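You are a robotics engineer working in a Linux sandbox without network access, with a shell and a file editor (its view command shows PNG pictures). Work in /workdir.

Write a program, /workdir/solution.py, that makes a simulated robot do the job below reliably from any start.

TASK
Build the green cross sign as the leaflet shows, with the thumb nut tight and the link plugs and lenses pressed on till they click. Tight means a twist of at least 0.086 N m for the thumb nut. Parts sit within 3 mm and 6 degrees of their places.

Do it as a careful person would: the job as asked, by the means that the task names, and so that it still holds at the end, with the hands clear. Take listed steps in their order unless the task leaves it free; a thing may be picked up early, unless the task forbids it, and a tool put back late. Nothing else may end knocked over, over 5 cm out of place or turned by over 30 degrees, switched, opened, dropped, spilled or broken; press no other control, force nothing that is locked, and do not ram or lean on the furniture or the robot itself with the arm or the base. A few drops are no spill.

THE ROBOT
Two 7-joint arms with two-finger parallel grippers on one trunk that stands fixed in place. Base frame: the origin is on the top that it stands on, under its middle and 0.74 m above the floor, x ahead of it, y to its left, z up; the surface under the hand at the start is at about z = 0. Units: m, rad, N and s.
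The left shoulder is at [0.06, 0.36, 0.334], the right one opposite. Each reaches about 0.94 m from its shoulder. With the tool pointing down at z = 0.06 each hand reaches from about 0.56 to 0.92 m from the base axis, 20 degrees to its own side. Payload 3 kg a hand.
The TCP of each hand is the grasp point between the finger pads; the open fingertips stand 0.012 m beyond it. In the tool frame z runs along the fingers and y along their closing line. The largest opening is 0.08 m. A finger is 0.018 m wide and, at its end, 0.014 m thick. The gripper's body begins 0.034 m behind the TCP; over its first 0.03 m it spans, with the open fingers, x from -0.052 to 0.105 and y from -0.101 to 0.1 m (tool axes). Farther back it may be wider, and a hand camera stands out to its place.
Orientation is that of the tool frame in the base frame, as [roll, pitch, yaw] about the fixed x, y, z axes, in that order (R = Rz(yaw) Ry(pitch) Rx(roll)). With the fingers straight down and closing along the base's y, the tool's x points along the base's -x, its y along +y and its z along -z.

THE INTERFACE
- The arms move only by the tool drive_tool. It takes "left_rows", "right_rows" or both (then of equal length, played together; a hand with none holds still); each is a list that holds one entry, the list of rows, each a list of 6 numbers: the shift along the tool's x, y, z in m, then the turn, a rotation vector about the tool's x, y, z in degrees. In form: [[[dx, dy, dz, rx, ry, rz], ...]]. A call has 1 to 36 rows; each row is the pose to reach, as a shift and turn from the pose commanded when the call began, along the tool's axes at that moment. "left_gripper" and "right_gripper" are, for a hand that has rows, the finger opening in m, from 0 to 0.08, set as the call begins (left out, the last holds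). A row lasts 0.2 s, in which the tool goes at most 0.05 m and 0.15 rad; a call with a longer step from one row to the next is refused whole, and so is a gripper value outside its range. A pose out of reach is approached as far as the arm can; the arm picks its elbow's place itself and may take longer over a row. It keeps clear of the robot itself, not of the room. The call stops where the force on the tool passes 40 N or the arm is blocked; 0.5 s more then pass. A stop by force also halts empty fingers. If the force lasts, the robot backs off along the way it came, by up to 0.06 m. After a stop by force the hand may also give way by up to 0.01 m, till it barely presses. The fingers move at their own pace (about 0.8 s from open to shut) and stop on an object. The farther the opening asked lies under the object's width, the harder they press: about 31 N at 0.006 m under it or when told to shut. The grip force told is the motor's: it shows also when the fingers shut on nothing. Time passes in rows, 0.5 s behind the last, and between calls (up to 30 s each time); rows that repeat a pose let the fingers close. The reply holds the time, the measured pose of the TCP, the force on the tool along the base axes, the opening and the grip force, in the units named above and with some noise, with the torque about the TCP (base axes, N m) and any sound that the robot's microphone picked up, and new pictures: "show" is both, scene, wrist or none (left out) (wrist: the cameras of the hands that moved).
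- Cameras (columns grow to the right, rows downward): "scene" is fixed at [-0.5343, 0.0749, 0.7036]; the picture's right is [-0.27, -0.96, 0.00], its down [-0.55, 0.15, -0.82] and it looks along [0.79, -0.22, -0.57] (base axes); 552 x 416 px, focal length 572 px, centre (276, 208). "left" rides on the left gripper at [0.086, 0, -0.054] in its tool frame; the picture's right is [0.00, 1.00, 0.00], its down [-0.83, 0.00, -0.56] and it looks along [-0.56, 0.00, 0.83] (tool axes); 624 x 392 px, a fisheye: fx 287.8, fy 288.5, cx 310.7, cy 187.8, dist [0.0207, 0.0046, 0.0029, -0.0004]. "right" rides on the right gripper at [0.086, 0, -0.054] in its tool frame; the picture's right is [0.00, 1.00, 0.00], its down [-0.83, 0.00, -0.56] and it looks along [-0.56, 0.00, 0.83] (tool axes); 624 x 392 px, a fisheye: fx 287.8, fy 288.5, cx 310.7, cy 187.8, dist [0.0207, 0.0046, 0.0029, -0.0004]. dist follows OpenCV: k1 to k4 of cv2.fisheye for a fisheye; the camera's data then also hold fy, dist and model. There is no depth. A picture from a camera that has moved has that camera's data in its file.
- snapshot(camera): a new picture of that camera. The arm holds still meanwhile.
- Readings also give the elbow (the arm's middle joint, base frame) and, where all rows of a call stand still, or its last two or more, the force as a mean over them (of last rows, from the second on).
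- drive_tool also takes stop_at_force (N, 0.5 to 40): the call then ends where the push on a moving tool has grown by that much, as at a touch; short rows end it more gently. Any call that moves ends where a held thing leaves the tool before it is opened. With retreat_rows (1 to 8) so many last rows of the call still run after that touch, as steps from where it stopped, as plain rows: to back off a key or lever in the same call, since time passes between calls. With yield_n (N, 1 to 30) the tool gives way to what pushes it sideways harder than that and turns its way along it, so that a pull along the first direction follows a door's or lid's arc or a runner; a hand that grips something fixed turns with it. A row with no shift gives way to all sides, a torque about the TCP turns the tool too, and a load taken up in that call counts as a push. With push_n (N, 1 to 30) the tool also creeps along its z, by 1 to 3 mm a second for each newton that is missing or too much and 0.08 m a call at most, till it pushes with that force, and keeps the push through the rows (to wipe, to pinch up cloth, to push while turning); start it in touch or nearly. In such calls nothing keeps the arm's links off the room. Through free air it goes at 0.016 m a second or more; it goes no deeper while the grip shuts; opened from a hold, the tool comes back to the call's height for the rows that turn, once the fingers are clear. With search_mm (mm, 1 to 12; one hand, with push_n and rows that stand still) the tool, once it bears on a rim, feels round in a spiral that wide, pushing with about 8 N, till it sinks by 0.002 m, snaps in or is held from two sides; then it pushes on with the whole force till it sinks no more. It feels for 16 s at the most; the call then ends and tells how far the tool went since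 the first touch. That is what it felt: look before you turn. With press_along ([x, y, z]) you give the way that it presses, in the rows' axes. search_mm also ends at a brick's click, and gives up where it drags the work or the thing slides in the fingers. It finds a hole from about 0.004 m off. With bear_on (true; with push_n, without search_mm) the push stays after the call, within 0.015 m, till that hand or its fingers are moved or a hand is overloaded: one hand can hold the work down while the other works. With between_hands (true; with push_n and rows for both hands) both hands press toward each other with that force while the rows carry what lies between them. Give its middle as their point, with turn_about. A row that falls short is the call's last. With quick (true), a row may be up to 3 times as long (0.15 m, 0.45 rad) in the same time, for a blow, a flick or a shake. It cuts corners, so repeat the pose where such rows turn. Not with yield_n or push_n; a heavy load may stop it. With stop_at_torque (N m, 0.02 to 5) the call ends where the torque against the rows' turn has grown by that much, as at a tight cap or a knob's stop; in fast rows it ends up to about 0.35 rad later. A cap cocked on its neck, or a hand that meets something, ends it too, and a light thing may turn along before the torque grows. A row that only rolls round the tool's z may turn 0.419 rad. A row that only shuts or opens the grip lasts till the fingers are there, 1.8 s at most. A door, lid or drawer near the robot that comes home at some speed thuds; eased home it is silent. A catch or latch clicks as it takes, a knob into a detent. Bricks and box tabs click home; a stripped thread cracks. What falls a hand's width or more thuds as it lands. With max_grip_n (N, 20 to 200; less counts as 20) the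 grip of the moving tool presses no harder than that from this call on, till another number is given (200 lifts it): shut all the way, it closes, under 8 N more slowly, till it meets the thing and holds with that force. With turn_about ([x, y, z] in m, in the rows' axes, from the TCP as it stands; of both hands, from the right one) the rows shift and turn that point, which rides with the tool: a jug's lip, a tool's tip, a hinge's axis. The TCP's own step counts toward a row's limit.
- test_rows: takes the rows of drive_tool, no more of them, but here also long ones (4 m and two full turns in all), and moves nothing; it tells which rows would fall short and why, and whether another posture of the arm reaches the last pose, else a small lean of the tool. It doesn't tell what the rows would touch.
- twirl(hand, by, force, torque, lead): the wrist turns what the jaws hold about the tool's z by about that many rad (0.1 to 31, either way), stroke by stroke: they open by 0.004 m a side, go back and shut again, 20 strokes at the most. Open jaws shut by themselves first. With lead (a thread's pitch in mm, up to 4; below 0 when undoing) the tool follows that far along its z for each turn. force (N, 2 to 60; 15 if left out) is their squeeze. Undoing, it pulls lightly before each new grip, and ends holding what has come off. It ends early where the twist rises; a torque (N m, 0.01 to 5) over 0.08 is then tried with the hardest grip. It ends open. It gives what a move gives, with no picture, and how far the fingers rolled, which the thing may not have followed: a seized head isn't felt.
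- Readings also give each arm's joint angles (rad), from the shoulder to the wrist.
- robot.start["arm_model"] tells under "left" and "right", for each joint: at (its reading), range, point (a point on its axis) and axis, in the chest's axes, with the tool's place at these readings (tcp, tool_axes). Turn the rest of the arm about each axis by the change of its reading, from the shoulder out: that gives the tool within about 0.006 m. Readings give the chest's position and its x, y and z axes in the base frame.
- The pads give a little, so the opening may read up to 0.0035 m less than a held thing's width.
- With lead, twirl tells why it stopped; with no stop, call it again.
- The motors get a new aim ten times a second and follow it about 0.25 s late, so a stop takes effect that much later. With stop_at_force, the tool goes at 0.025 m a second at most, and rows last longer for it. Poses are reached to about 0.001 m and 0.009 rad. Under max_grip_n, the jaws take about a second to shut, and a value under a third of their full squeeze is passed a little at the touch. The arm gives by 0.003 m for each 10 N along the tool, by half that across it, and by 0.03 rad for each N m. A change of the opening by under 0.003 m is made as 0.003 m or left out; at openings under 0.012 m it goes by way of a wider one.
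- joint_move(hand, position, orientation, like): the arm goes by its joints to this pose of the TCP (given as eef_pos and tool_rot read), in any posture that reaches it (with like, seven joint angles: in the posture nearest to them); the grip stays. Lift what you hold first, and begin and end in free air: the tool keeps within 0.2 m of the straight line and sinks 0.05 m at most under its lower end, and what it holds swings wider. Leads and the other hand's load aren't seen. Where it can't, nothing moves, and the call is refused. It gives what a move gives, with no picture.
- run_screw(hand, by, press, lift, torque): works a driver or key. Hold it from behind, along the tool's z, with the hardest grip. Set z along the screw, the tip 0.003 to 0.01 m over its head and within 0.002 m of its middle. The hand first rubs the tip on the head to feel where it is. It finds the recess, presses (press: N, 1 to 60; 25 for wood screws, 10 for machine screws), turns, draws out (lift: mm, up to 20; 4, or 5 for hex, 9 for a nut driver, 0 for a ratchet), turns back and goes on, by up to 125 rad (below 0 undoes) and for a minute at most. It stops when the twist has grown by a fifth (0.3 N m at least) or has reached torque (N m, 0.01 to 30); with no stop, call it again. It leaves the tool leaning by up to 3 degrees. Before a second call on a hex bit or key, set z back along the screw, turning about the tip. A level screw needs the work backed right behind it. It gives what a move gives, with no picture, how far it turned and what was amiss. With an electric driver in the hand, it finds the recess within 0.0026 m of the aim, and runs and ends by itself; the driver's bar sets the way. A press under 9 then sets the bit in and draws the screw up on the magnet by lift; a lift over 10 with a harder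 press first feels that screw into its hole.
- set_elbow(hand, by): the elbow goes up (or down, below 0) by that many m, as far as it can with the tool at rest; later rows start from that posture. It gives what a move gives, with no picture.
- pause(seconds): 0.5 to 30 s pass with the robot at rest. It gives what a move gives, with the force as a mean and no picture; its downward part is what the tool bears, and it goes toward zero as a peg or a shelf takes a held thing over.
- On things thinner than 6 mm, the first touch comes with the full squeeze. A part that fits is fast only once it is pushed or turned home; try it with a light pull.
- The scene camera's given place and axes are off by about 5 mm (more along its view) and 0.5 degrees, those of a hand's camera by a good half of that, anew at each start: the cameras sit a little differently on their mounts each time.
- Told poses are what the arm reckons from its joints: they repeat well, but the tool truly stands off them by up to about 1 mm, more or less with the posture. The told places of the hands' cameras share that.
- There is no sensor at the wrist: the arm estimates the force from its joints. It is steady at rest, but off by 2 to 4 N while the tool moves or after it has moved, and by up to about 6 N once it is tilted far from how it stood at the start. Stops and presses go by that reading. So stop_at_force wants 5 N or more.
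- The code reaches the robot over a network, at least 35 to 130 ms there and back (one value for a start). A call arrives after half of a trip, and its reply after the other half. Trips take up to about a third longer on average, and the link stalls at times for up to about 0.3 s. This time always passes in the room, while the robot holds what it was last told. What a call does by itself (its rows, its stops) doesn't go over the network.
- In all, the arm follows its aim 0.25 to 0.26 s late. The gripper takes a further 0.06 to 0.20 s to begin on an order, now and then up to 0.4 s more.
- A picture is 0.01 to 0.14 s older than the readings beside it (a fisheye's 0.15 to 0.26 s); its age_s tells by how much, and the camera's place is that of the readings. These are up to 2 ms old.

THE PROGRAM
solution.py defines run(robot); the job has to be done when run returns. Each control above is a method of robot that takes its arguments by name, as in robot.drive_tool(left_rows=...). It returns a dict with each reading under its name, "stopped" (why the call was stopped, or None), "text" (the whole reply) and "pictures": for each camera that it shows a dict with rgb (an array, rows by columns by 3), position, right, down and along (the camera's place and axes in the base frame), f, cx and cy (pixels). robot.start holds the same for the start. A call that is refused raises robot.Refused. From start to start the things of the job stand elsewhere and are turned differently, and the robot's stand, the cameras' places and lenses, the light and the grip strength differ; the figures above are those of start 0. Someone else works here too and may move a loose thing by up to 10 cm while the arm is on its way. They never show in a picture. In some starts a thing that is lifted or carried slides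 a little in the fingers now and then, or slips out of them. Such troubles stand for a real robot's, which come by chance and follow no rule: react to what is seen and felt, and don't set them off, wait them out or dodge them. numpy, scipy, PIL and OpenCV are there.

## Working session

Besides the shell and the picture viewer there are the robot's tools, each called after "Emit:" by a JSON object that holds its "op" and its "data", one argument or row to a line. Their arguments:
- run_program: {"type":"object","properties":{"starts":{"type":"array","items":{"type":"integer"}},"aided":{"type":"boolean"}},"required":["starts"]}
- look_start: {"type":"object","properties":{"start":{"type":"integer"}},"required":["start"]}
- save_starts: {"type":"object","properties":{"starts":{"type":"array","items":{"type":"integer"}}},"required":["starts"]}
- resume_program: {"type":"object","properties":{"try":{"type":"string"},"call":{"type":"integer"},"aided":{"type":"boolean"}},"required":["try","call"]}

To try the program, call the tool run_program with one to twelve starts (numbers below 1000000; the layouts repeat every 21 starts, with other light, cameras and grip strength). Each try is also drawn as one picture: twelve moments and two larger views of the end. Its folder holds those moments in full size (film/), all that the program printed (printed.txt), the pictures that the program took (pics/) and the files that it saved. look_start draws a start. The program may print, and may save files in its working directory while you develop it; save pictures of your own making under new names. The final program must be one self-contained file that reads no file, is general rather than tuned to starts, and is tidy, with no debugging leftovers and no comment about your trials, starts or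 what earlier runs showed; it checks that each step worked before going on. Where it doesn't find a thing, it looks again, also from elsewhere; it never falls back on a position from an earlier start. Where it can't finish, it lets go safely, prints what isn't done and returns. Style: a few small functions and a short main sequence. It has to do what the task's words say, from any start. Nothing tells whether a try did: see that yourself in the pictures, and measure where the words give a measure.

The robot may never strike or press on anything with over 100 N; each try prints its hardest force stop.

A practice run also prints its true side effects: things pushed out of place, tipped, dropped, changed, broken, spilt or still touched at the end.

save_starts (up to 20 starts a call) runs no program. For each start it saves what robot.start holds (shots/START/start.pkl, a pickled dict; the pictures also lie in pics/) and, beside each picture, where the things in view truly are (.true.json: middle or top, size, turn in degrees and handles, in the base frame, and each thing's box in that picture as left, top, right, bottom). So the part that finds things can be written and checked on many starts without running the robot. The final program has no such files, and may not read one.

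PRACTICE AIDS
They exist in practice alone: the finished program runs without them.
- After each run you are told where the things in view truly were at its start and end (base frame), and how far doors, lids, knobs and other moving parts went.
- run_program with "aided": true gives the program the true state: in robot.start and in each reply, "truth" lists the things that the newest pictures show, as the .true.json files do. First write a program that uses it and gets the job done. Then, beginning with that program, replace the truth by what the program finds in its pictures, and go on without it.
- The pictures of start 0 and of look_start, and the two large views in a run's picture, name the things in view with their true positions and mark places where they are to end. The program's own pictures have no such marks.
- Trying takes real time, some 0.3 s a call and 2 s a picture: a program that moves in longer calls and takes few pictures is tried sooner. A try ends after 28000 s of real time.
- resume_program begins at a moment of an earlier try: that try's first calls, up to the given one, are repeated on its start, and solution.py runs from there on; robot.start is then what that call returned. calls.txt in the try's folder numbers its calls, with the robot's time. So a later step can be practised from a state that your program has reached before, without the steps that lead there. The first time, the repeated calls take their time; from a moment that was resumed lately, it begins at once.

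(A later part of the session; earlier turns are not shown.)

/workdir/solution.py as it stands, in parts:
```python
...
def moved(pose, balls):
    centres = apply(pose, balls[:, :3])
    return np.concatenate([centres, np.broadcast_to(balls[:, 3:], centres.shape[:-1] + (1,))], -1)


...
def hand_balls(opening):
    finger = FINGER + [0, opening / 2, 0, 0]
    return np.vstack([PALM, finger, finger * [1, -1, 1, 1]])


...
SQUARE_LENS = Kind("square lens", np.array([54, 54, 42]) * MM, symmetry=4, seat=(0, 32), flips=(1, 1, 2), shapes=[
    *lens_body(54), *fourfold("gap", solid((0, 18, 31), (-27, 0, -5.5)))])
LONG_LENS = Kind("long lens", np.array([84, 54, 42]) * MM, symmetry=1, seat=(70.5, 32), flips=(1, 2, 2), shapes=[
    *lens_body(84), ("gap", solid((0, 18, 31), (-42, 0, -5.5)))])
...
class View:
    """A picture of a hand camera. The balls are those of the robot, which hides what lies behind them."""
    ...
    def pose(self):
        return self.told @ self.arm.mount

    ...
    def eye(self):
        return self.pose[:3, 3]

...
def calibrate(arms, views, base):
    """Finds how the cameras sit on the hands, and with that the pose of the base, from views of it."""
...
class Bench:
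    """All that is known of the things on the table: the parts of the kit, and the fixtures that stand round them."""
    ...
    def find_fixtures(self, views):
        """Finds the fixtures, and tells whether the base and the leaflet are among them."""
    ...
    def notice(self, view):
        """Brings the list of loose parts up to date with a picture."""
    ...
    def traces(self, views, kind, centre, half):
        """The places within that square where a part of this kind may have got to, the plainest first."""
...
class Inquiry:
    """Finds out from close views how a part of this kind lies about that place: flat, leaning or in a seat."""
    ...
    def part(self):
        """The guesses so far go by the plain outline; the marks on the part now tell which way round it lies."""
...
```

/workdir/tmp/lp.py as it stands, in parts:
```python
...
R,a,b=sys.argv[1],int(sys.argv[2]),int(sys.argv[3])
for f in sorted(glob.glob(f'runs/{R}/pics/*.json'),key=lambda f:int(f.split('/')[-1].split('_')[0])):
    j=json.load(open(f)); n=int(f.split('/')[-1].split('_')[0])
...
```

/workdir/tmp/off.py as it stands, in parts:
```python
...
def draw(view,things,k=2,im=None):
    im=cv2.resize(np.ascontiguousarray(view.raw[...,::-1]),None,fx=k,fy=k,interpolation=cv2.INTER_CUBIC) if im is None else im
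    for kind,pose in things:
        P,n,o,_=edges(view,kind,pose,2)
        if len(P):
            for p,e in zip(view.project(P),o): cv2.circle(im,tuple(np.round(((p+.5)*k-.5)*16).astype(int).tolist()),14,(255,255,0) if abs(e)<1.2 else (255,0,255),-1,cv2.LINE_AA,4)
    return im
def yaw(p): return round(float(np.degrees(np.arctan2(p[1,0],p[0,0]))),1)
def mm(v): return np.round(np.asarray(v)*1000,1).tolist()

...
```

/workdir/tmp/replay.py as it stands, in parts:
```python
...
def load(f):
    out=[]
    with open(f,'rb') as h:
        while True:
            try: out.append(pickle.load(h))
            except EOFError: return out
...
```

```bash
cd /workdir && sed -n 382,481p solution.py; sed -n 575,752p solution.py; sed -n 925,1082p solution.py; sed -n 1521,1556p solution.py
```

```text
AFAR = 0.6
LATTICE = np.stack(np.meshgrid(*[np.linspace(-0.5, 0.5, 15)] * 3), -1).reshape(-1, 3)


def solid(size, centre=(0, 0, 0)):
    """The corners of a cuboid that is given in mm."""
    return np.unique(np.array(list(product((-0.5, 0.5), repeat=3))) * size + centre, axis=0) * MM


def rounded(size, radius):
    """Points round a cuboid with rounded edges that is given in mm."""
    ball = unit(np.array(list(product((-1, 0, 1), repeat=3)))) * radius * MM
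    return (solid(np.array(size) - 2 * radius)[:, None] + ball).reshape(-1, 3)


def disc(diameter, x, y, *heights):
    """Points round a level disc or an upright cylinder that is given in mm."""
    return np.array([(x + diameter / 2 * np.cos(angle), y + diameter / 2 * np.sin(angle), z)
                     for angle in np.arange(16) * np.pi / 8 for z in heights]) * MM


def fourfold(tint, points):
    return [(tint, apply(quarter, points)) for quarter in QUARTERS]


def driver_face(z):
    return [(None, solid((40, 40, 0), (0, 0, z))), ("dark", disc(6.8, 0, 0, z)),
            *fourfold("dark", disc(4.6, 13.5, 13.5, z))]


def lens_body(length):
    return [("green", np.vstack([solid((length, 54, 39.5), (0, 0, -1.25)), solid((length - 5, 49, 0), (0, 0, 21))])),
            ("dark", solid((length - 4, 50, 0), (0, 0, -21))), (None, solid((length - 4, 50, 0), (0, 0, 18)))]


@dataclass(eq=False)
class Kind:
    """A kind of thing, about its middle: z is up and x points away from the stud once it is fitted.

    symmetry: in how many turns about z it looks the same.
    shapes: the convex shapes that make its looks, the whole first, each with its tint (None for any).
    seat: how far from the stud and how high over the middle of the board it sits, in mm.
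    flips: how often it has to be tipped over before it can be fitted, if it lies on its end, side or back.
    """
    name: str
    size: np.ndarray
    symmetry: int
    shapes: list
    seat: tuple = None
    flips: tuple = None

    @property
    def tint(self):
        """The tint of all its faces."""
        return self.shapes[0][0] or "grey"

    @property
    def top_tint(self):
        """The tint of its lit face."""
        return self.shapes[0][0] or "white"

    @cached_property
    def body(self):
        """Points that fill the thing."""
        lattice = LATTICE[norm(LATTICE[:, :2]) < 0.51] if self is NUT else LATTICE
        return np.vstack([apply(pose, lattice * size) for pose, size in Part(self, SAME).boxes])

    @cached_property
    def balls(self):
        radius = self.size[2] / 2
        x, y, _ = self.size / 2 - radius * 0.8
        return np.vstack([rod((-x, side, 0), (x, side, 0), radius) for side in (-y, y)])

    @cached_property
    def twins(self):
        """The quarter turns after which the thing looks the same."""
        return even_turns(min(self.symmetry, 4))

    @cached_property
    def ways_to_lie(self):
        """The different turns in which the thing takes up the same room."""
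        ways = []
        for way in CUBE_TURNS:
            known = any(np.allclose(way @ twin, other) for twin in self.twins for other in ways)
            if np.allclose(abs(way[:3, :3]) @ self.size, self.size, atol=2.5 * MM) and not known:
                ways.append(way)
        return ways

    def height(self, pose):
        return abs(pose[2, :3]) @ self.size

    def resting(self, way):
        """Its pose when it lies on the ground in this way."""
        return shift(z=self.height(way) / 2) @ way

    def flips_left(self, pose):
        upright = pose[2, 2] >= abs(pose[2, :2]).max()
        return 0 if upright else self.flips[abs(pose[2, :3]).argmax()]


def tints(rgb):
    """For each colour that matters, how well each pixel has it. The table top serves to balance the colours."""
    r, g, b = np.moveaxis(np.log(rgb + 4), 2, 0)
    cast, warmth = 2 * g - r - b, r - b
    for _ in range(2):
        cast -= np.median(cast[(abs(cast) < 0.12) & (g > 3)])
    table = (abs(cast) < 0.06) & (abs(warmth - 0.56) < 0.22) & (g < 4.8)
    table_warmth = float(np.median(np.append(warmth[table], 0.5)))
    pale_red = ramp(np.minimum(-cast, r - g), 0.06, 0.22) * ramp(g, 3.6, 4.2)
    hues = {"green": ramp(np.minimum(g - r, g - b), 0.1, 0.35),
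            "yellow": g - b,
            "red": np.maximum(ramp(r - g, 0.45, 0.9), pale_red),
            "grey": ramp(abs(warmth), table_warmth - 0.1, table_warmth - 0.33),
            "wood": ramp(cast + ramp(g, 5.1, 6.5), 0.05, 0.13) * (r > g - 0.1)}
    return {**hues,
            "any": np.clip(sum(hues.values()), 0, 1),
            "dark": -g,
            "light": ramp(g - cv2.GaussianBlur(g, (0, 0), 6), -0.2, 0.4),
            "white": hues["grey"] * ramp(g, 4.2, 4.9),
            "black": hues["grey"] * ramp(g, 4.7, 4.2),
            "brass": ramp(g - b, 0.3, 0.75) * (r > g - 0.1),
            "gap": 1 - hues["green"] * ramp(g, 2.4, 3.4)}


def sample(image, pixels, how=cv2.INTER_LINEAR):
    places = pixels.reshape(len(pixels), -1, 2).astype(np.float32)
    return cv2.remap(image, places, None, how).reshape(pixels.shape[:-1] + image.shape[2:])


class View:
    """A picture of a hand camera. The balls are those of the robot, which hides what lies behind them."""

    def __init__(self, arm, picture, balls):
        self.arm, self.told = arm, shift(*picture["position"])
        axes = np.transpose([picture["right"], picture["down"], picture["along"]])
        self.told[:3, :3] = Rotation.from_matrix(axes).as_matrix()
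        self.focal, self.centre = np.array([picture["f"], picture["fy"]]), np.array([picture["cx"], picture["cy"]])
        self.distortion = [*picture["dist"][::-1], 1]
        self.rgb = cv2.GaussianBlur(picture["rgb"].astype(np.float32), (0, 0), 0.8)
        self.tints = {name: np.int16(1000 * shade) for name, shade in tints(self.rgb).items()}
        self.sight = self.sight_past(balls)

    @property
    def pose(self):
        return self.told @ self.arm.mount

    @property
    def eye(self):
        return self.pose[:3, 3]

    def sight_past(self, balls):
        """How far each pixel sees; those at the rim of the picture see nothing."""
        sight = np.zeros(self.rgb.shape[:2], np.float32)
        sight[3:-3, 3:-3] = 9
        sight *= norm(np.indices(sight.shape).T[..., ::-1] - self.centre).T < 1.07 * self.focal[0]
        distances = norm(balls[:, :3] - self.eye)
        for i in np.argsort(-distances):
            middle, radius = self.project(balls[i:i + 1, :3])[0], balls[i, 3]
            if self.about_in_view(middle) and distances[i] > 1.5 * radius:
                extent = self.focal[0] * np.arcsin(radius / distances[i]) + 4
                cv2.circle(sight, middle.round().astype(int).tolist(), int(extent), distances[i] - radius, -1)
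        return sight

    def about_in_view(self, pixels):
        return norm(pixels - self.centre) < 1.3 * self.focal[0]

    def remoteness(self, pose):
        """The distance to a place on the table; it counts the more, the flatter the place is seen."""
        return norm(pose[:3, 3] - self.eye) ** 2 / self.eye[2]

    def pixels(self, rays):
        aside = np.hypot(rays[..., 0], rays[..., 1]) + 1e-12
        angle = np.arctan2(aside, rays[..., 2])
        stretch = angle * np.polyval(self.distortion, angle ** 2) / aside
        return self.centre + self.focal * rays[..., :2] * stretch[..., None]

    def project(self, points):
        return self.pixels(apply(inv(self.pose), points))

    def shade(self, tint, pixels=None):
        """How well the pixels, or all of the picture, have this tint."""
        return (self.tints[tint] if pixels is None else sample(self.tints[tint], pixels)) / np.float32(1000)

    def sees(self, points, boxes=()):
        """Which points lie in the picture with neither the robot nor one of the boxes in front of them."""
        seen = sample(self.sight, self.project(points), cv2.INTER_NEAREST) > norm(points - self.eye)
        for pose, size in boxes:
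            eye, half = apply(inv(pose), self.eye), np.asarray(size) / 2 - 0.3 * MM
            rays = apply(inv(pose), points) - eye + 1e-12
            middle, reach = -eye / rays, half / abs(rays)
            seen &= np.maximum((middle - reach).max(-1), 0) > np.minimum((middle + reach).min(-1), 1)
        return seen


def outline(view, corners):
    """Points along the outline of a convex shape as the view has it, and the outward way there in the picture."""
    rays = corners - view.eye
    facing = Rotation.align_vectors([[0, 0, 1]], [rays.mean(0)])[0].apply(rays)
    hull = cv2.convexHull((1000 * facing[:, :2] / facing[:, 2:]).astype(np.float32), returnPoints=False)[:, 0]
    rim = corners[[*hull, hull[0]]]
    arc = np.r_[0, np.cumsum(norm(np.diff(view.project(rim), axis=0)))]
    count = int(arc[-1] / 4) + 1
    marks = (np.arange(count) + 0.5) * arc[-1] / count
    behind, points, ahead = [np.stack([np.interp(marks + lead, arc, axis) for axis in rim.T], 1) for lead in (-1, 0, 1)]
    return points, unit(view.project(ahead) - view.project(behind))[:, ::-1] * [1, -1]


def edge_offsets(view, tint, pixels, outward, reach):
    """How many pixels outward the tint ends at each of the pixels; NaN where it has no edge within reach."""
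    steps = np.arange(-reach - 2.5, reach + 2.6, 0.5)
    across = pixels[:, None] + outward[:, None] * steps[:, None]
    colour, steps = sample(view.rgb, across), steps[5:-5]
    shade = view.shade(tint, across) if tint else 0.6 * np.log(colour + 20)
    drop, slope = shade[:, 1:-9] - shade[:, 9:-1], norm(colour[:, 3:-5] - colour[:, 5:-3])
    drop = drop if tint else norm(drop)
    before, here, after = slope[:, :-2], slope[:, 1:-1], slope[:, 2:]
    offsets = steps + 0.25 * (before - after) / np.minimum(before - 2 * here + after, -1e-6)
    merit = drop * (drop > 0.18) * (here > before) * (here >= after) / (1 + (steps / reach) ** 2)
    return np.where(merit.max(1) > 0, offsets[np.arange(len(pixels)), merit.argmax(1)], np.nan)


def edges(view, kind, pose, reach, boxes=()):
    """The outline points of a thing that are in sight, how far off the edges lie, and the share of it in sight."""
    found, shares = [], []
    open_to_view = kind in (SQUARE_LENS, LONG_LENS) and pose[2, 2] < 0.5
    mouth = pose @ shift(z=-0.022), kind.size - [0.004, 0.004, 0.041]
    for tint, corners in kind.shapes:
        points, outward = outline(view, apply(pose, corners))
        pixels = view.project(points)
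        seen = view.sees(points, [*boxes, (pose, kind.size)] if found else boxes)
        if open_to_view:
            seen |= view.sees(points, boxes) & ~view.sees(points, [mouth])
        seen &= min(cv2.minAreaRect(pixels.astype(np.float32))[1]) > 2
        shares.append(seen.mean())
        found.append(np.c_[points, outward, edge_offsets(view, tint, pixels, outward, reach)][seen])
    found = np.vstack(found)
    return Edges(found[:, :3], found[:, 3:5], found[:, 5], shares[0])


def agreement(view, kind, pose, boxes=()):
    """The share of a thing's outlines that the picture bears out, the votes for it, and the share of it in sight."""
    found = edges(view, kind, pose, 2, boxes)
    hits, count = (abs(found.offsets) < 1.2).sum(), len(found.offsets)
    return Agreement(hits / (count + 1), hits - 0.3 * count, found.share)


def shortfall(view, to_camera, found):
    """By how many pixels the outline points miss their edges when they are brought to the camera in this way."""
    gone = view.pixels(apply(to_camera, found.points)) - view.project(found.points)
    return ((gone * found.outward).sum(1) - found.offsets)[np.isfinite(found.offsets)]


def best_change(misses, so_far, spread, scale):
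    """The change of the unknowns that makes the misses (pixels) small; stray misses count little."""
    now = misses(np.zeros(len(spread)))
    slopes = np.stack([(misses(1e-6 * nudge) - now) / 1e-6 for nudge in np.eye(len(spread))], 1)
    change = np.zeros(len(spread))
    for width in np.geomspace(3 * scale, scale, 8):
        weighted = slopes.T / (1 + ((now + slopes @ change) / width) ** 2) ** 2
        change = -np.linalg.solve(weighted @ slopes + np.diag(spread ** -2.0), weighted @ now + so_far / spread ** 2)
    return change


def fit(views, kind, pose, spread, boxes=(), axes=SAME[:3, :3], reaches=(8, 4, 2)):
    """Moves the pose till the thing's outlines lie on edges. The spread (mm, degrees) is its freedom in those axes."""
    spread, so_far, frame = np.array(spread) * [MM, MM, MM, DEG, DEG, DEG], np.zeros(6), pose.copy()
    frame[:3, :3] = axes
    for reach in reaches:
        found = {view: edges(view, kind, pose, reach, boxes) for view in views}

        def misses(change):
            motion = frame @ to_pose(change) @ inv(frame)
            return np.concatenate([shortfall(view, inv(view.pose) @ motion, found[view]) for view in views])

        step = best_change(misses, so_far, spread, 0.3 * reach)
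        pose, so_far = frame @ to_pose(step) @ inv(frame) @ pose, so_far + step
    return pose

    def lying(self, view, kind, foot):
        """The part of this kind that agrees best with the picture at that foot.

        Parts are laid out upright, but for plugs, whose pins need holes to stand in.
        """
        boxes = self.fixtures + [part.box for part in self.parts if part.fitted]
        if kind is PLUG:
            ways = [way for way in kind.ways_to_lie if way[2, 2] < 1 or foot[2, 3] > 0.01]
        else:
            ways = [way for way in kind.ways_to_lie if way[2, 2] == 1]
        poses = [fit([view], kind, foot @ kind.resting(way), SLIDING, boxes, reaches=(5, 2)) for way in ways]
        verdicts = [agreement(view, kind, pose, boxes) for pose in poses]
        votes = [verdict.votes + 2 * way[2, 2] + sum(old.lead for old in self.loose(kind) if old.lies_at(pose))
                 for verdict, way, pose in zip(verdicts, ways, poses)]
        best = np.argmax(votes)
        match = verdicts[best].match * min(1, verdicts[best].share / 0.7)
        return Part(kind, poses[best], match, view.remoteness(foot)).with_lead(np.ptp(sorted(votes)[-2:]))

    def spot(self, view, kind):
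        """The parts of this kind that the view shows lying flat."""
        height, size = view.eye[2], kind.size
        grid = ground_grid(view.eye + 0.8 * height * view.pose[:3, 2], 0.06 + height, max(1.8 * MM, min(size[:2]) / 14))
        grid[..., 2] = self.floor(grid)
        top = ground_map([view], kind.top_tint, grid, [size[2]])
        bottom = ground_map([view], kind.tint, grid, [0.2 * size[2]]) + (0.4 if kind is MODULE else 0.0)
        ground = ndimage.grey_closing(np.minimum(top, bottom), 1 if kind.tint == "green" else 5)
        yaws = np.arange(0, 90 if size[0] == size[1] else 180, 6)
        for foot, score in footprints(grid, ground, [(0, 0, *size[:2])], (0, 0, *size[:2] + 0.012), yaws, 0.25):
            if view.sees(foot[None, :3, 3] + [0, 0, size[2]], self.fixtures)[0]:
                part = self.lying(view, kind, foot)
                part.match = np.sqrt(part.match * score)
                if part.match > (0.6 if self.floor(part.place) > 0 else 0.44):
                    yield part

    def notice(self, view):
        """Brings the list of loose parts up to date with a picture."""
        found = [part for kind in KIT if self.wanted(kind) for part in self.spot(view, kind)]
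        for old in [part for part in self.parts if not part.fitted]:
            alike = [new for new in found if new.kind is old.kind and norm(new.place - old.place) < 8 * MM]
            new = alike[0] if alike and not old.tumbled else None
            if new and new.lies_at(old.pose) and new.seen_from * old.match > 1.2 * old.seen_from * new.match:
                new.match, old.lead = 0, new.lead
            elif new or not self.wanted(old.kind):
                old.match = 0
            elif view.remoteness(old.pose) < min(1.2 * old.seen_from, AFAR):
                self.review(view, old)
        self.admit(found)

    def review(self, view, part):
        """Corrects a part that was not spotted in this view, or refutes it, if the view has enough of its place."""
        pose = fit([view], part.kind, part.pose, SLIDING, self.boxes(part), reaches=(10, 5, 2))
        match, _, share = agreement(view, part.kind, pose, self.boxes(part))
        if share > 0.7:
            part.pose, part.match = pose, min(part.match, match) if match > 0.35 else 0

    def admit(self, newcomers):
        """Lists more parts. Of two in one place the more credible stays, and no doubtful one beyond the kit's count."""
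        ranked, self.parts = sorted(self.parts + newcomers, key=lambda part: -part.credit), []
        for part in ranked:
            core = as_balls(part.place, 0.3 * min(part.kind.size))
            has_room = all(gap_to_box(core, other.box) > 0 for other in self.parts)
            surplus = sum(other.kind is part.kind for other in self.parts) >= KIT[part.kind]
            if part.credit > 1 or (has_room and part.match > (0.6 if surplus else 0)):
                self.parts.append(part)

    def unexplained(self, view, kind):
        """The picture as 1 where it has this kind's tint, -1 where not, and 0 where a known thing accounts for it."""
        alike = [part.box for part in self.parts if part.kind.tint == kind.tint or kind.tint not in ("green", "red")]
        tall = [(pose, size) for pose, size in self.fixtures if size[2] > 0.03]
        room = np.ones_like(view.sight)
        for pose, size in alike + tall:
            pixels = view.project(apply(pose, LATTICE[::7] * (np.array(size) + 3 * MM)))
            pixels = pixels[view.about_in_view(pixels)]
            if len(pixels):
                cv2.fillConvexPoly(room, cv2.convexHull(pixels.astype(np.int32)), 0)
        return np.minimum(2 * view.shade(kind.top_tint) - 1, room)

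    def blobs(self, views, kind, centre, half):
        """The points over that square at which the views show the tint of this kind and no known thing, with scores."""
        pitch = max(3 * MM, min(kind.size) / 8)
        grid = ground_grid(centre, half, pitch)
        grid[..., 2] = self.floor(grid) + min(kind.size) / 2
        grid = grid[:, :, None] + np.outer(np.arange(0, 0.05, 2 * pitch), [0, 0, 1])
        total, count = 0, 1
        for view in views:
            seen = view.sees(grid)
            total, count = total + seen * sample(self.unexplained(view, kind), view.project(grid)), count + seen
        core, around = [ndimage.gaussian_filter(np.maximum(total / count, 0), (width / pitch, width / pitch, 0.5))
                        for width in (kind.size[1] / 3, kind.size[0] / 2)]
        scores = (core - around) * (1 - 4 * grid[..., 2])
        return grid[scores > 0.03], scores[scores > 0.03]

    def traces(self, views, kind, centre, half):
        """The places within that square where a part of this kind may have got to, the plainest first."""
        points, scores = self.blobs(views, kind, centre, half)
        if len(points):
            scores *= self.gaps(as_balls(points)) > 0
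        places = []
        while scores.any() and len(places) < 3:
            places.append(points[scores.argmax()])
            scores[norm((points - places[-1])[:, :2]) < 0.02 + kind.size[0] / 2] = 0
        return places


class Inquiry:
    """Finds out from close views how a part of this kind lies about that place: flat, leaning or in a seat."""

    def __init__(self, bench, views, kind, place):
        self.bench, self.views, self.kind, self.place = bench, views, kind, place
        self.boxes = [box for box in bench.boxes() if gap_to_box(as_balls(place, 0.1), box) < 0]
        self.plain = replace(kind, shapes=kind.shapes[:3 if kind is MODULE else 1])
        self.foot = shift(*place[:2], bench.floor(place))

    def guess(self, looks, start, spread, reaches):
        """Fits these looks from a start. A guess counts less if it hovers, sinks into something or has to lean."""
        pose = fit(self.views, looks, start, spread, self.boxes, reaches=reaches)
        match, votes, share = np.transpose([agreement(view, looks, pose, self.boxes) for view in self.views])
        gap = 0 if spread is SEATING else self.bench.gaps(as_balls(apply(pose, self.kind.body[::7]))).min()
        merit = votes.sum() * (1 if spread is TUMBLING else 1.15) / (1 + min(1, (gap / 0.008) ** 2))
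        return Guess(merit, match @ share / (share.sum() + 0.1) * ramp(gap, -0.012, -0.006), spread, pose)

    def flat_guesses(self):
        leeway = 0.4 * np.ptp(self.kind.size[:2])
        ways = SAME, turn("x", np.pi / 2), turn("y", np.pi / 2)
        starts = [self.foot @ yaw @ self.kind.resting(way) @ shift(along)
                  for way, yaw, along in product(ways, even_turns(16)[:8], {0, leeway, -leeway})]
        return likeliest([self.guess(self.plain, start, SLIDING, (20, 12, 6, 3)) for start in starts], 6)

    def seated_guesses(self):
        seats = self.bench.free_seats(Part(self.kind, self.foot))
        return [Guess(0, 0, SEATING, seat) for seat in seats if norm(seat[:3, 3] - self.place) < 0.08]

    def leaning_guesses(self, others):
        starts = [shift(z=lift) @ guess.pose for guess in others for lift in (0.002, 0.012, 0.03)]
        starts += [to_pose(np.r_[self.place, vector]) for vector in Rotation.random(30, 0).as_rotvec()]
        rough = likeliest([self.guess(self.plain, start, TUMBLING, (24, 16, 10, 6, 3)) for start in starts], 4)
        starts = [guess.pose @ shift(along * self.kind.size[0]) for guess in rough for along in (0, -0.12, 0.12)]
        return likeliest([self.guess(self.plain, start, TUMBLING, (14, 10, 6, 3)) for start in starts], 2)

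    def part(self):
        """The guesses so far go by the plain outline; the marks on the part now tell which way round it lies."""
        flat, seated = self.flat_guesses(), self.seated_guesses()
        guesses = likeliest([self.guess(self.kind, guess.pose @ way, guess.spread, (5, 3, 2))
                             for guess in flat[:2] + self.leaning_guesses(flat + seated) + seated
                             for way in self.kind.ways_to_lie])
        merit, match, _, pose = guesses[0]
        if self.kind is NUT:
            twins = [pose @ end @ twin for end in (DOWN, SAME) for twin in even_turns(NUT.symmetry)]
            pose = max(twins, key=lambda twin: twin[2, 0] + twin[2, 2])
        part = Part(self.kind, pose, match if merit > 0 else 0, tumbled=True)
        return part.with_lead(merit - max([0] + [guess.merit for guess in guesses if not part.lies_at(guess.pose)]))


# ---------------------------------------------------------------- moving without touching anything

PARKING = {"left": shift(0.45, 0.37, 0.58) @ DOWN, "right": shift(0.36, -0.63, 0.55) @ turn("z", -0.7) @ DOWN}
FENCE_BEHIND, FENCE_LEFT = -0.125, 0.535

def look(cell, arm):
    """A picture that is taken once the hand has come to rest."""
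    arm.drive([arm.aim])
    return View(arm, cell.robot.snapshot(camera=arm.side)["pictures"][arm.side], cell.hiding_balls(arm))


def look_from(cell, arm, poses):
    """The views from those of the poses that the hand gets to."""
    cell.make_way_for(arm)
    for pose in poses:
        with suppress(Setback):
            cell.travel(arm, pose)
            yield look(cell, arm)


def overview(cell, height, swivel):
    """Views of all of the table that the hands can reach."""
    for arm in cell.arms:
        yield from look_from(cell, arm, [shift(x, y, height) @ turn("yz", [15 * DEG, (heading + swivel) * DEG]) @ DOWN
                                         for x, y, heading in OUTLOOKS[arm.side]])


def circle(cell, place):
    """Views of a place from up to four sides."""
    views = {}
    for height, arm in product((0.17, 0.3), sorted(cell.arms, key=cell.parked)):
        for side in 0, 2, 4, 6, 1, 3, 5, 7:
            pose = shift(*place[:2], height) @ EIGHTHS[side] @ shift(-0.25 * height) @ DOWN
            untaken = all((side + step) % 8 not in views for step in (-1, 0, 1))
            if untaken and cell.posture_for(arm, [pose], arm.hand, cell.rests[cell.other(arm)], 0.025)[0] is not None:
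                views.update({side: view for view in look_from(cell, arm, [pose])})
        if len(views) > 2:
            break
    return list(views.values())
```

```bash
cd /workdir && cat > tmp/mp.py <<'E'
import cv2,sys,glob,numpy as np
R=sys.argv[1]; T=[]
for n in sys.argv[2:]:
    im=cv2.imread(glob.glob(f'runs/{R}/pics/{n}_*.png')[0])[20:320,92:532].copy(); cv2.putText(im,n,(4,18),0,.6,(255,255,0),2); T.append(im)
while len(T)%3: T.append(T[0]*0)
cv2.imwrite('tmp/b.png',np.vstack([np.hstack(T[i:i+3]) for i in range(0,len(T),3)]))
E
python3 tmp/mp.py 048_start169 703 709 712 715 719 723
```

```text
(no output)
```

View /workdir/tmp/b.png

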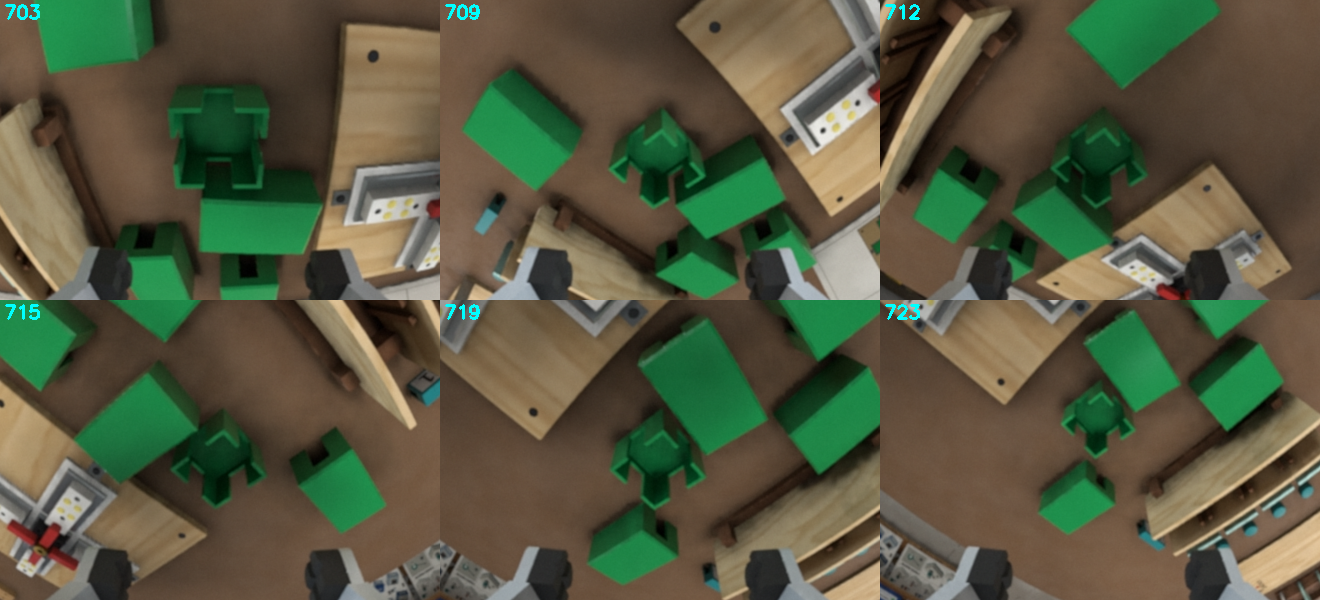

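```bash
cd /workdir && sed -n 754,772p solution.py; sed -n 1557,1576p solution.py; sed -n 812,832p solution.py; cat > tmp/fo.py <<'E'
from off import *
import json
class A:
    def __init__(s,side): s.side=side; s.mount=np.eye(4)
class Run:
    def __init__(s,R):
        s.R=R; s.arms={k:A(k) for k in('left','right')}
        s.files={int(f.split('/')[-1].split('_')[0]):f for f in glob.glob(f'runs/{R}/pics/*.json') if 'scene' not in f}
        s.N=sorted(s.files); s.bench=b=Bench()
        V=[s.view(n) for n in s.N if n>0][:0] or [s.view(n) for n in [n for n in s.N if n>0][:9]]
        b.find_fixtures(V); r=calibrate(list(s.arms.values()),V,b.base)
        if r is not None: b.base=r
        b.find_fixtures(V)
        for v in V: b.notice(v)
    def view(s,n,opening=.068):
        f=s.files[n]; j=json.load(open(f)); j['rgb']=cv2.imread(f.replace('json','png'))[...,::-1]
        T=np.eye(4); T[:3,:3]=np.array([j['right'],j['down'],j['along']]).T@np.array([[0,1,0],[-.829,0,-.559],[-.559,0,.829]]); T[:3,3]=j['position']-T[:3,:3]@[.086,0,-.054]
        v=View(s.arms[f.split('_')[-1][:-5]],j,moved(T,hand_balls(opening))); v.raw=j['rgb']; return v
E
cat > tmp/d169.py <<'E'
from fo import *
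r=Run('048_start169'); b=r.bench
print('base',mm(b.base[:3,3]),yaw(b.base))
b.parts=[p for p in b.parts if p.kind is LONG_LENS]
for p in b.parts: print(mm(p.place),yaw(p.pose),round(p.match,2))
for N in ([651,655,658,662],[709,712,715,719]):
    V=[r.view(n) for n in N]
    for place in b.traces(V,SQUARE_LENS,np.array([.463,-.377,.021]),.25)[:1]+[np.array([.463,-.377,.021])]:
        q=Inquiry(b,V,SQUARE_LENS,place); p=q.part()
        print(mm(place),'->',mm(p.place),p.pose[:3,2].round(2),yaw(p.pose),round(p.match,2),round(p.lead))
cv2.imwrite('tmp/c.png',np.vstack([np.hstack([draw(v,[(SQUARE_LENS,p.pose)],4)[420:940,930:1550] for v in V[i:i+2]]) for i in(0,2)]))
E
OMP_NUM_THREADS=1 python3 tmp/d169.py
```

```text
def calibrate(arms, views, base):
    """Finds how the cameras sit on the hands, and with that the pose of the base, from views of it."""
    spread = np.array([10, 10, 0.01, 0.01, 0.01, 50] + [3, 3, 3, 6, 6, 6] * 2) * MM
    so_far = np.concatenate([np.zeros(6)] + [step_between(SAME, arm.mount) for arm in arms])
    for reach in 20, 12, 6, 3, 2:
        found = {view: edges(view, BOARD, base, reach) for view in views}

        def misses(change):
            motion, slips = base @ to_pose(change[:6]) @ inv(base), dict(zip(arms, change[6:].reshape(2, 6)))
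            return np.concatenate([shortfall(view, to_pose(-slips[view.arm]) @ inv(view.pose) @ motion, found[view])
                                   for view in views])

        step = best_change(misses, so_far, spread, 0.5 * reach)
        base, so_far = base @ to_pose(step[:6]), so_far + step
        for arm, slip in zip(arms, step[6:].reshape(2, 6)):
            arm.mount = arm.mount @ to_pose(slip)
    return base


def survey(cell):
    """Finds the base and what stands round it, how the cameras sit on the hands, and the loose parts."""
    bench, views = cell.bench, []
    for arm in cell.arms:
        arm.move(shift(z=max(0, 0.36 - arm.pose[2, 3])) @ arm.pose)
    for swivel in SWIVELS:
        views += overview(cell, 0.33, swivel)
        if views and bench.find_fixtures(views):
            break
    else:
        raise Setback("the base and the leaflet are not both in sight")
    above = shift(*bench.base[:2, 3], 0.15)
    for arm, headings in (cell.right, (120, -50)), (cell.left, (-150, 20)):
        views += look_from(cell, arm, [above @ turn("z", heading * DEG) @ shift(0.025) @ DOWN for heading in headings])
    bench.base = calibrate(cell.arms, views, bench.base)
    bench.find_fixtures(views)
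    for view in views:
        bench.notice(view)



# ---------------------------------------------------------------- what stands where

STANDING, SLIDING = (10, 10, 0.01, 0.01, 0.01, 3), (8, 8, 0.01, 0.01, 0.01, 15)
TUMBLING, SEATING = (8, 8, 8, 10, 10, 15), (0.5, 0.5, 2, 0.5, 0.5, 1)
TABLE = ground_grid((0.42, -0.22), 0.54, 3 * MM)
UNSURVEYED = shift(0.8, 0, 0.14), (1, 2, 0.28)
Guess = namedtuple("Guess", "merit match spread pose")


def find_fixture(views, kind, known, lift, feet):
    """The pose over one of the feet at which the views show this thing, or else the pose that is known."""
    poses = [fit(views, kind, foot @ lift, STANDING) for foot, _ in feet]
    votes = [sum(agreement(view, kind, fit([view], kind, pose, STANDING)).votes for view in views) for pose in poses]
    return poses[np.argmax(votes)] if max(votes, default=0) > 50 else known


def likeliest(guesses, count=None):
    return sorted(guesses, key=lambda guess: -guess.merit)[:count]


base [357.9, -172.5, 6.0] 45.1
[435.9, -490.4, 21.0] -138.2 0.72
[485.6, -317.8, 21.0] -68.5 0.68
[585.5, -233.2, 21.0] 43.4 0.66
[611.2, -329.0, 21.0] 47.6 0.63
[457.8, -382.2, 21.0] -> [463.7, -375.3, 19.7] [-0.   -0.02 -1.  ] 129.9 0.22 19
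[463.0, -377.0, 21.0] -> [463.6, -375.6, 21.0] [ 0. -0. -1.] 39.0 0.21 19
[457.8, -382.2, 21.0] -> [463.4, -375.4, 19.9] [ 0.   -0.03 -1.  ] 39.7 0.25 23
[463.0, -377.0, 21.0] -> [463.3, -375.4, 19.9] [ 0.   -0.03 -1.  ] 129.8 0.24 27
```

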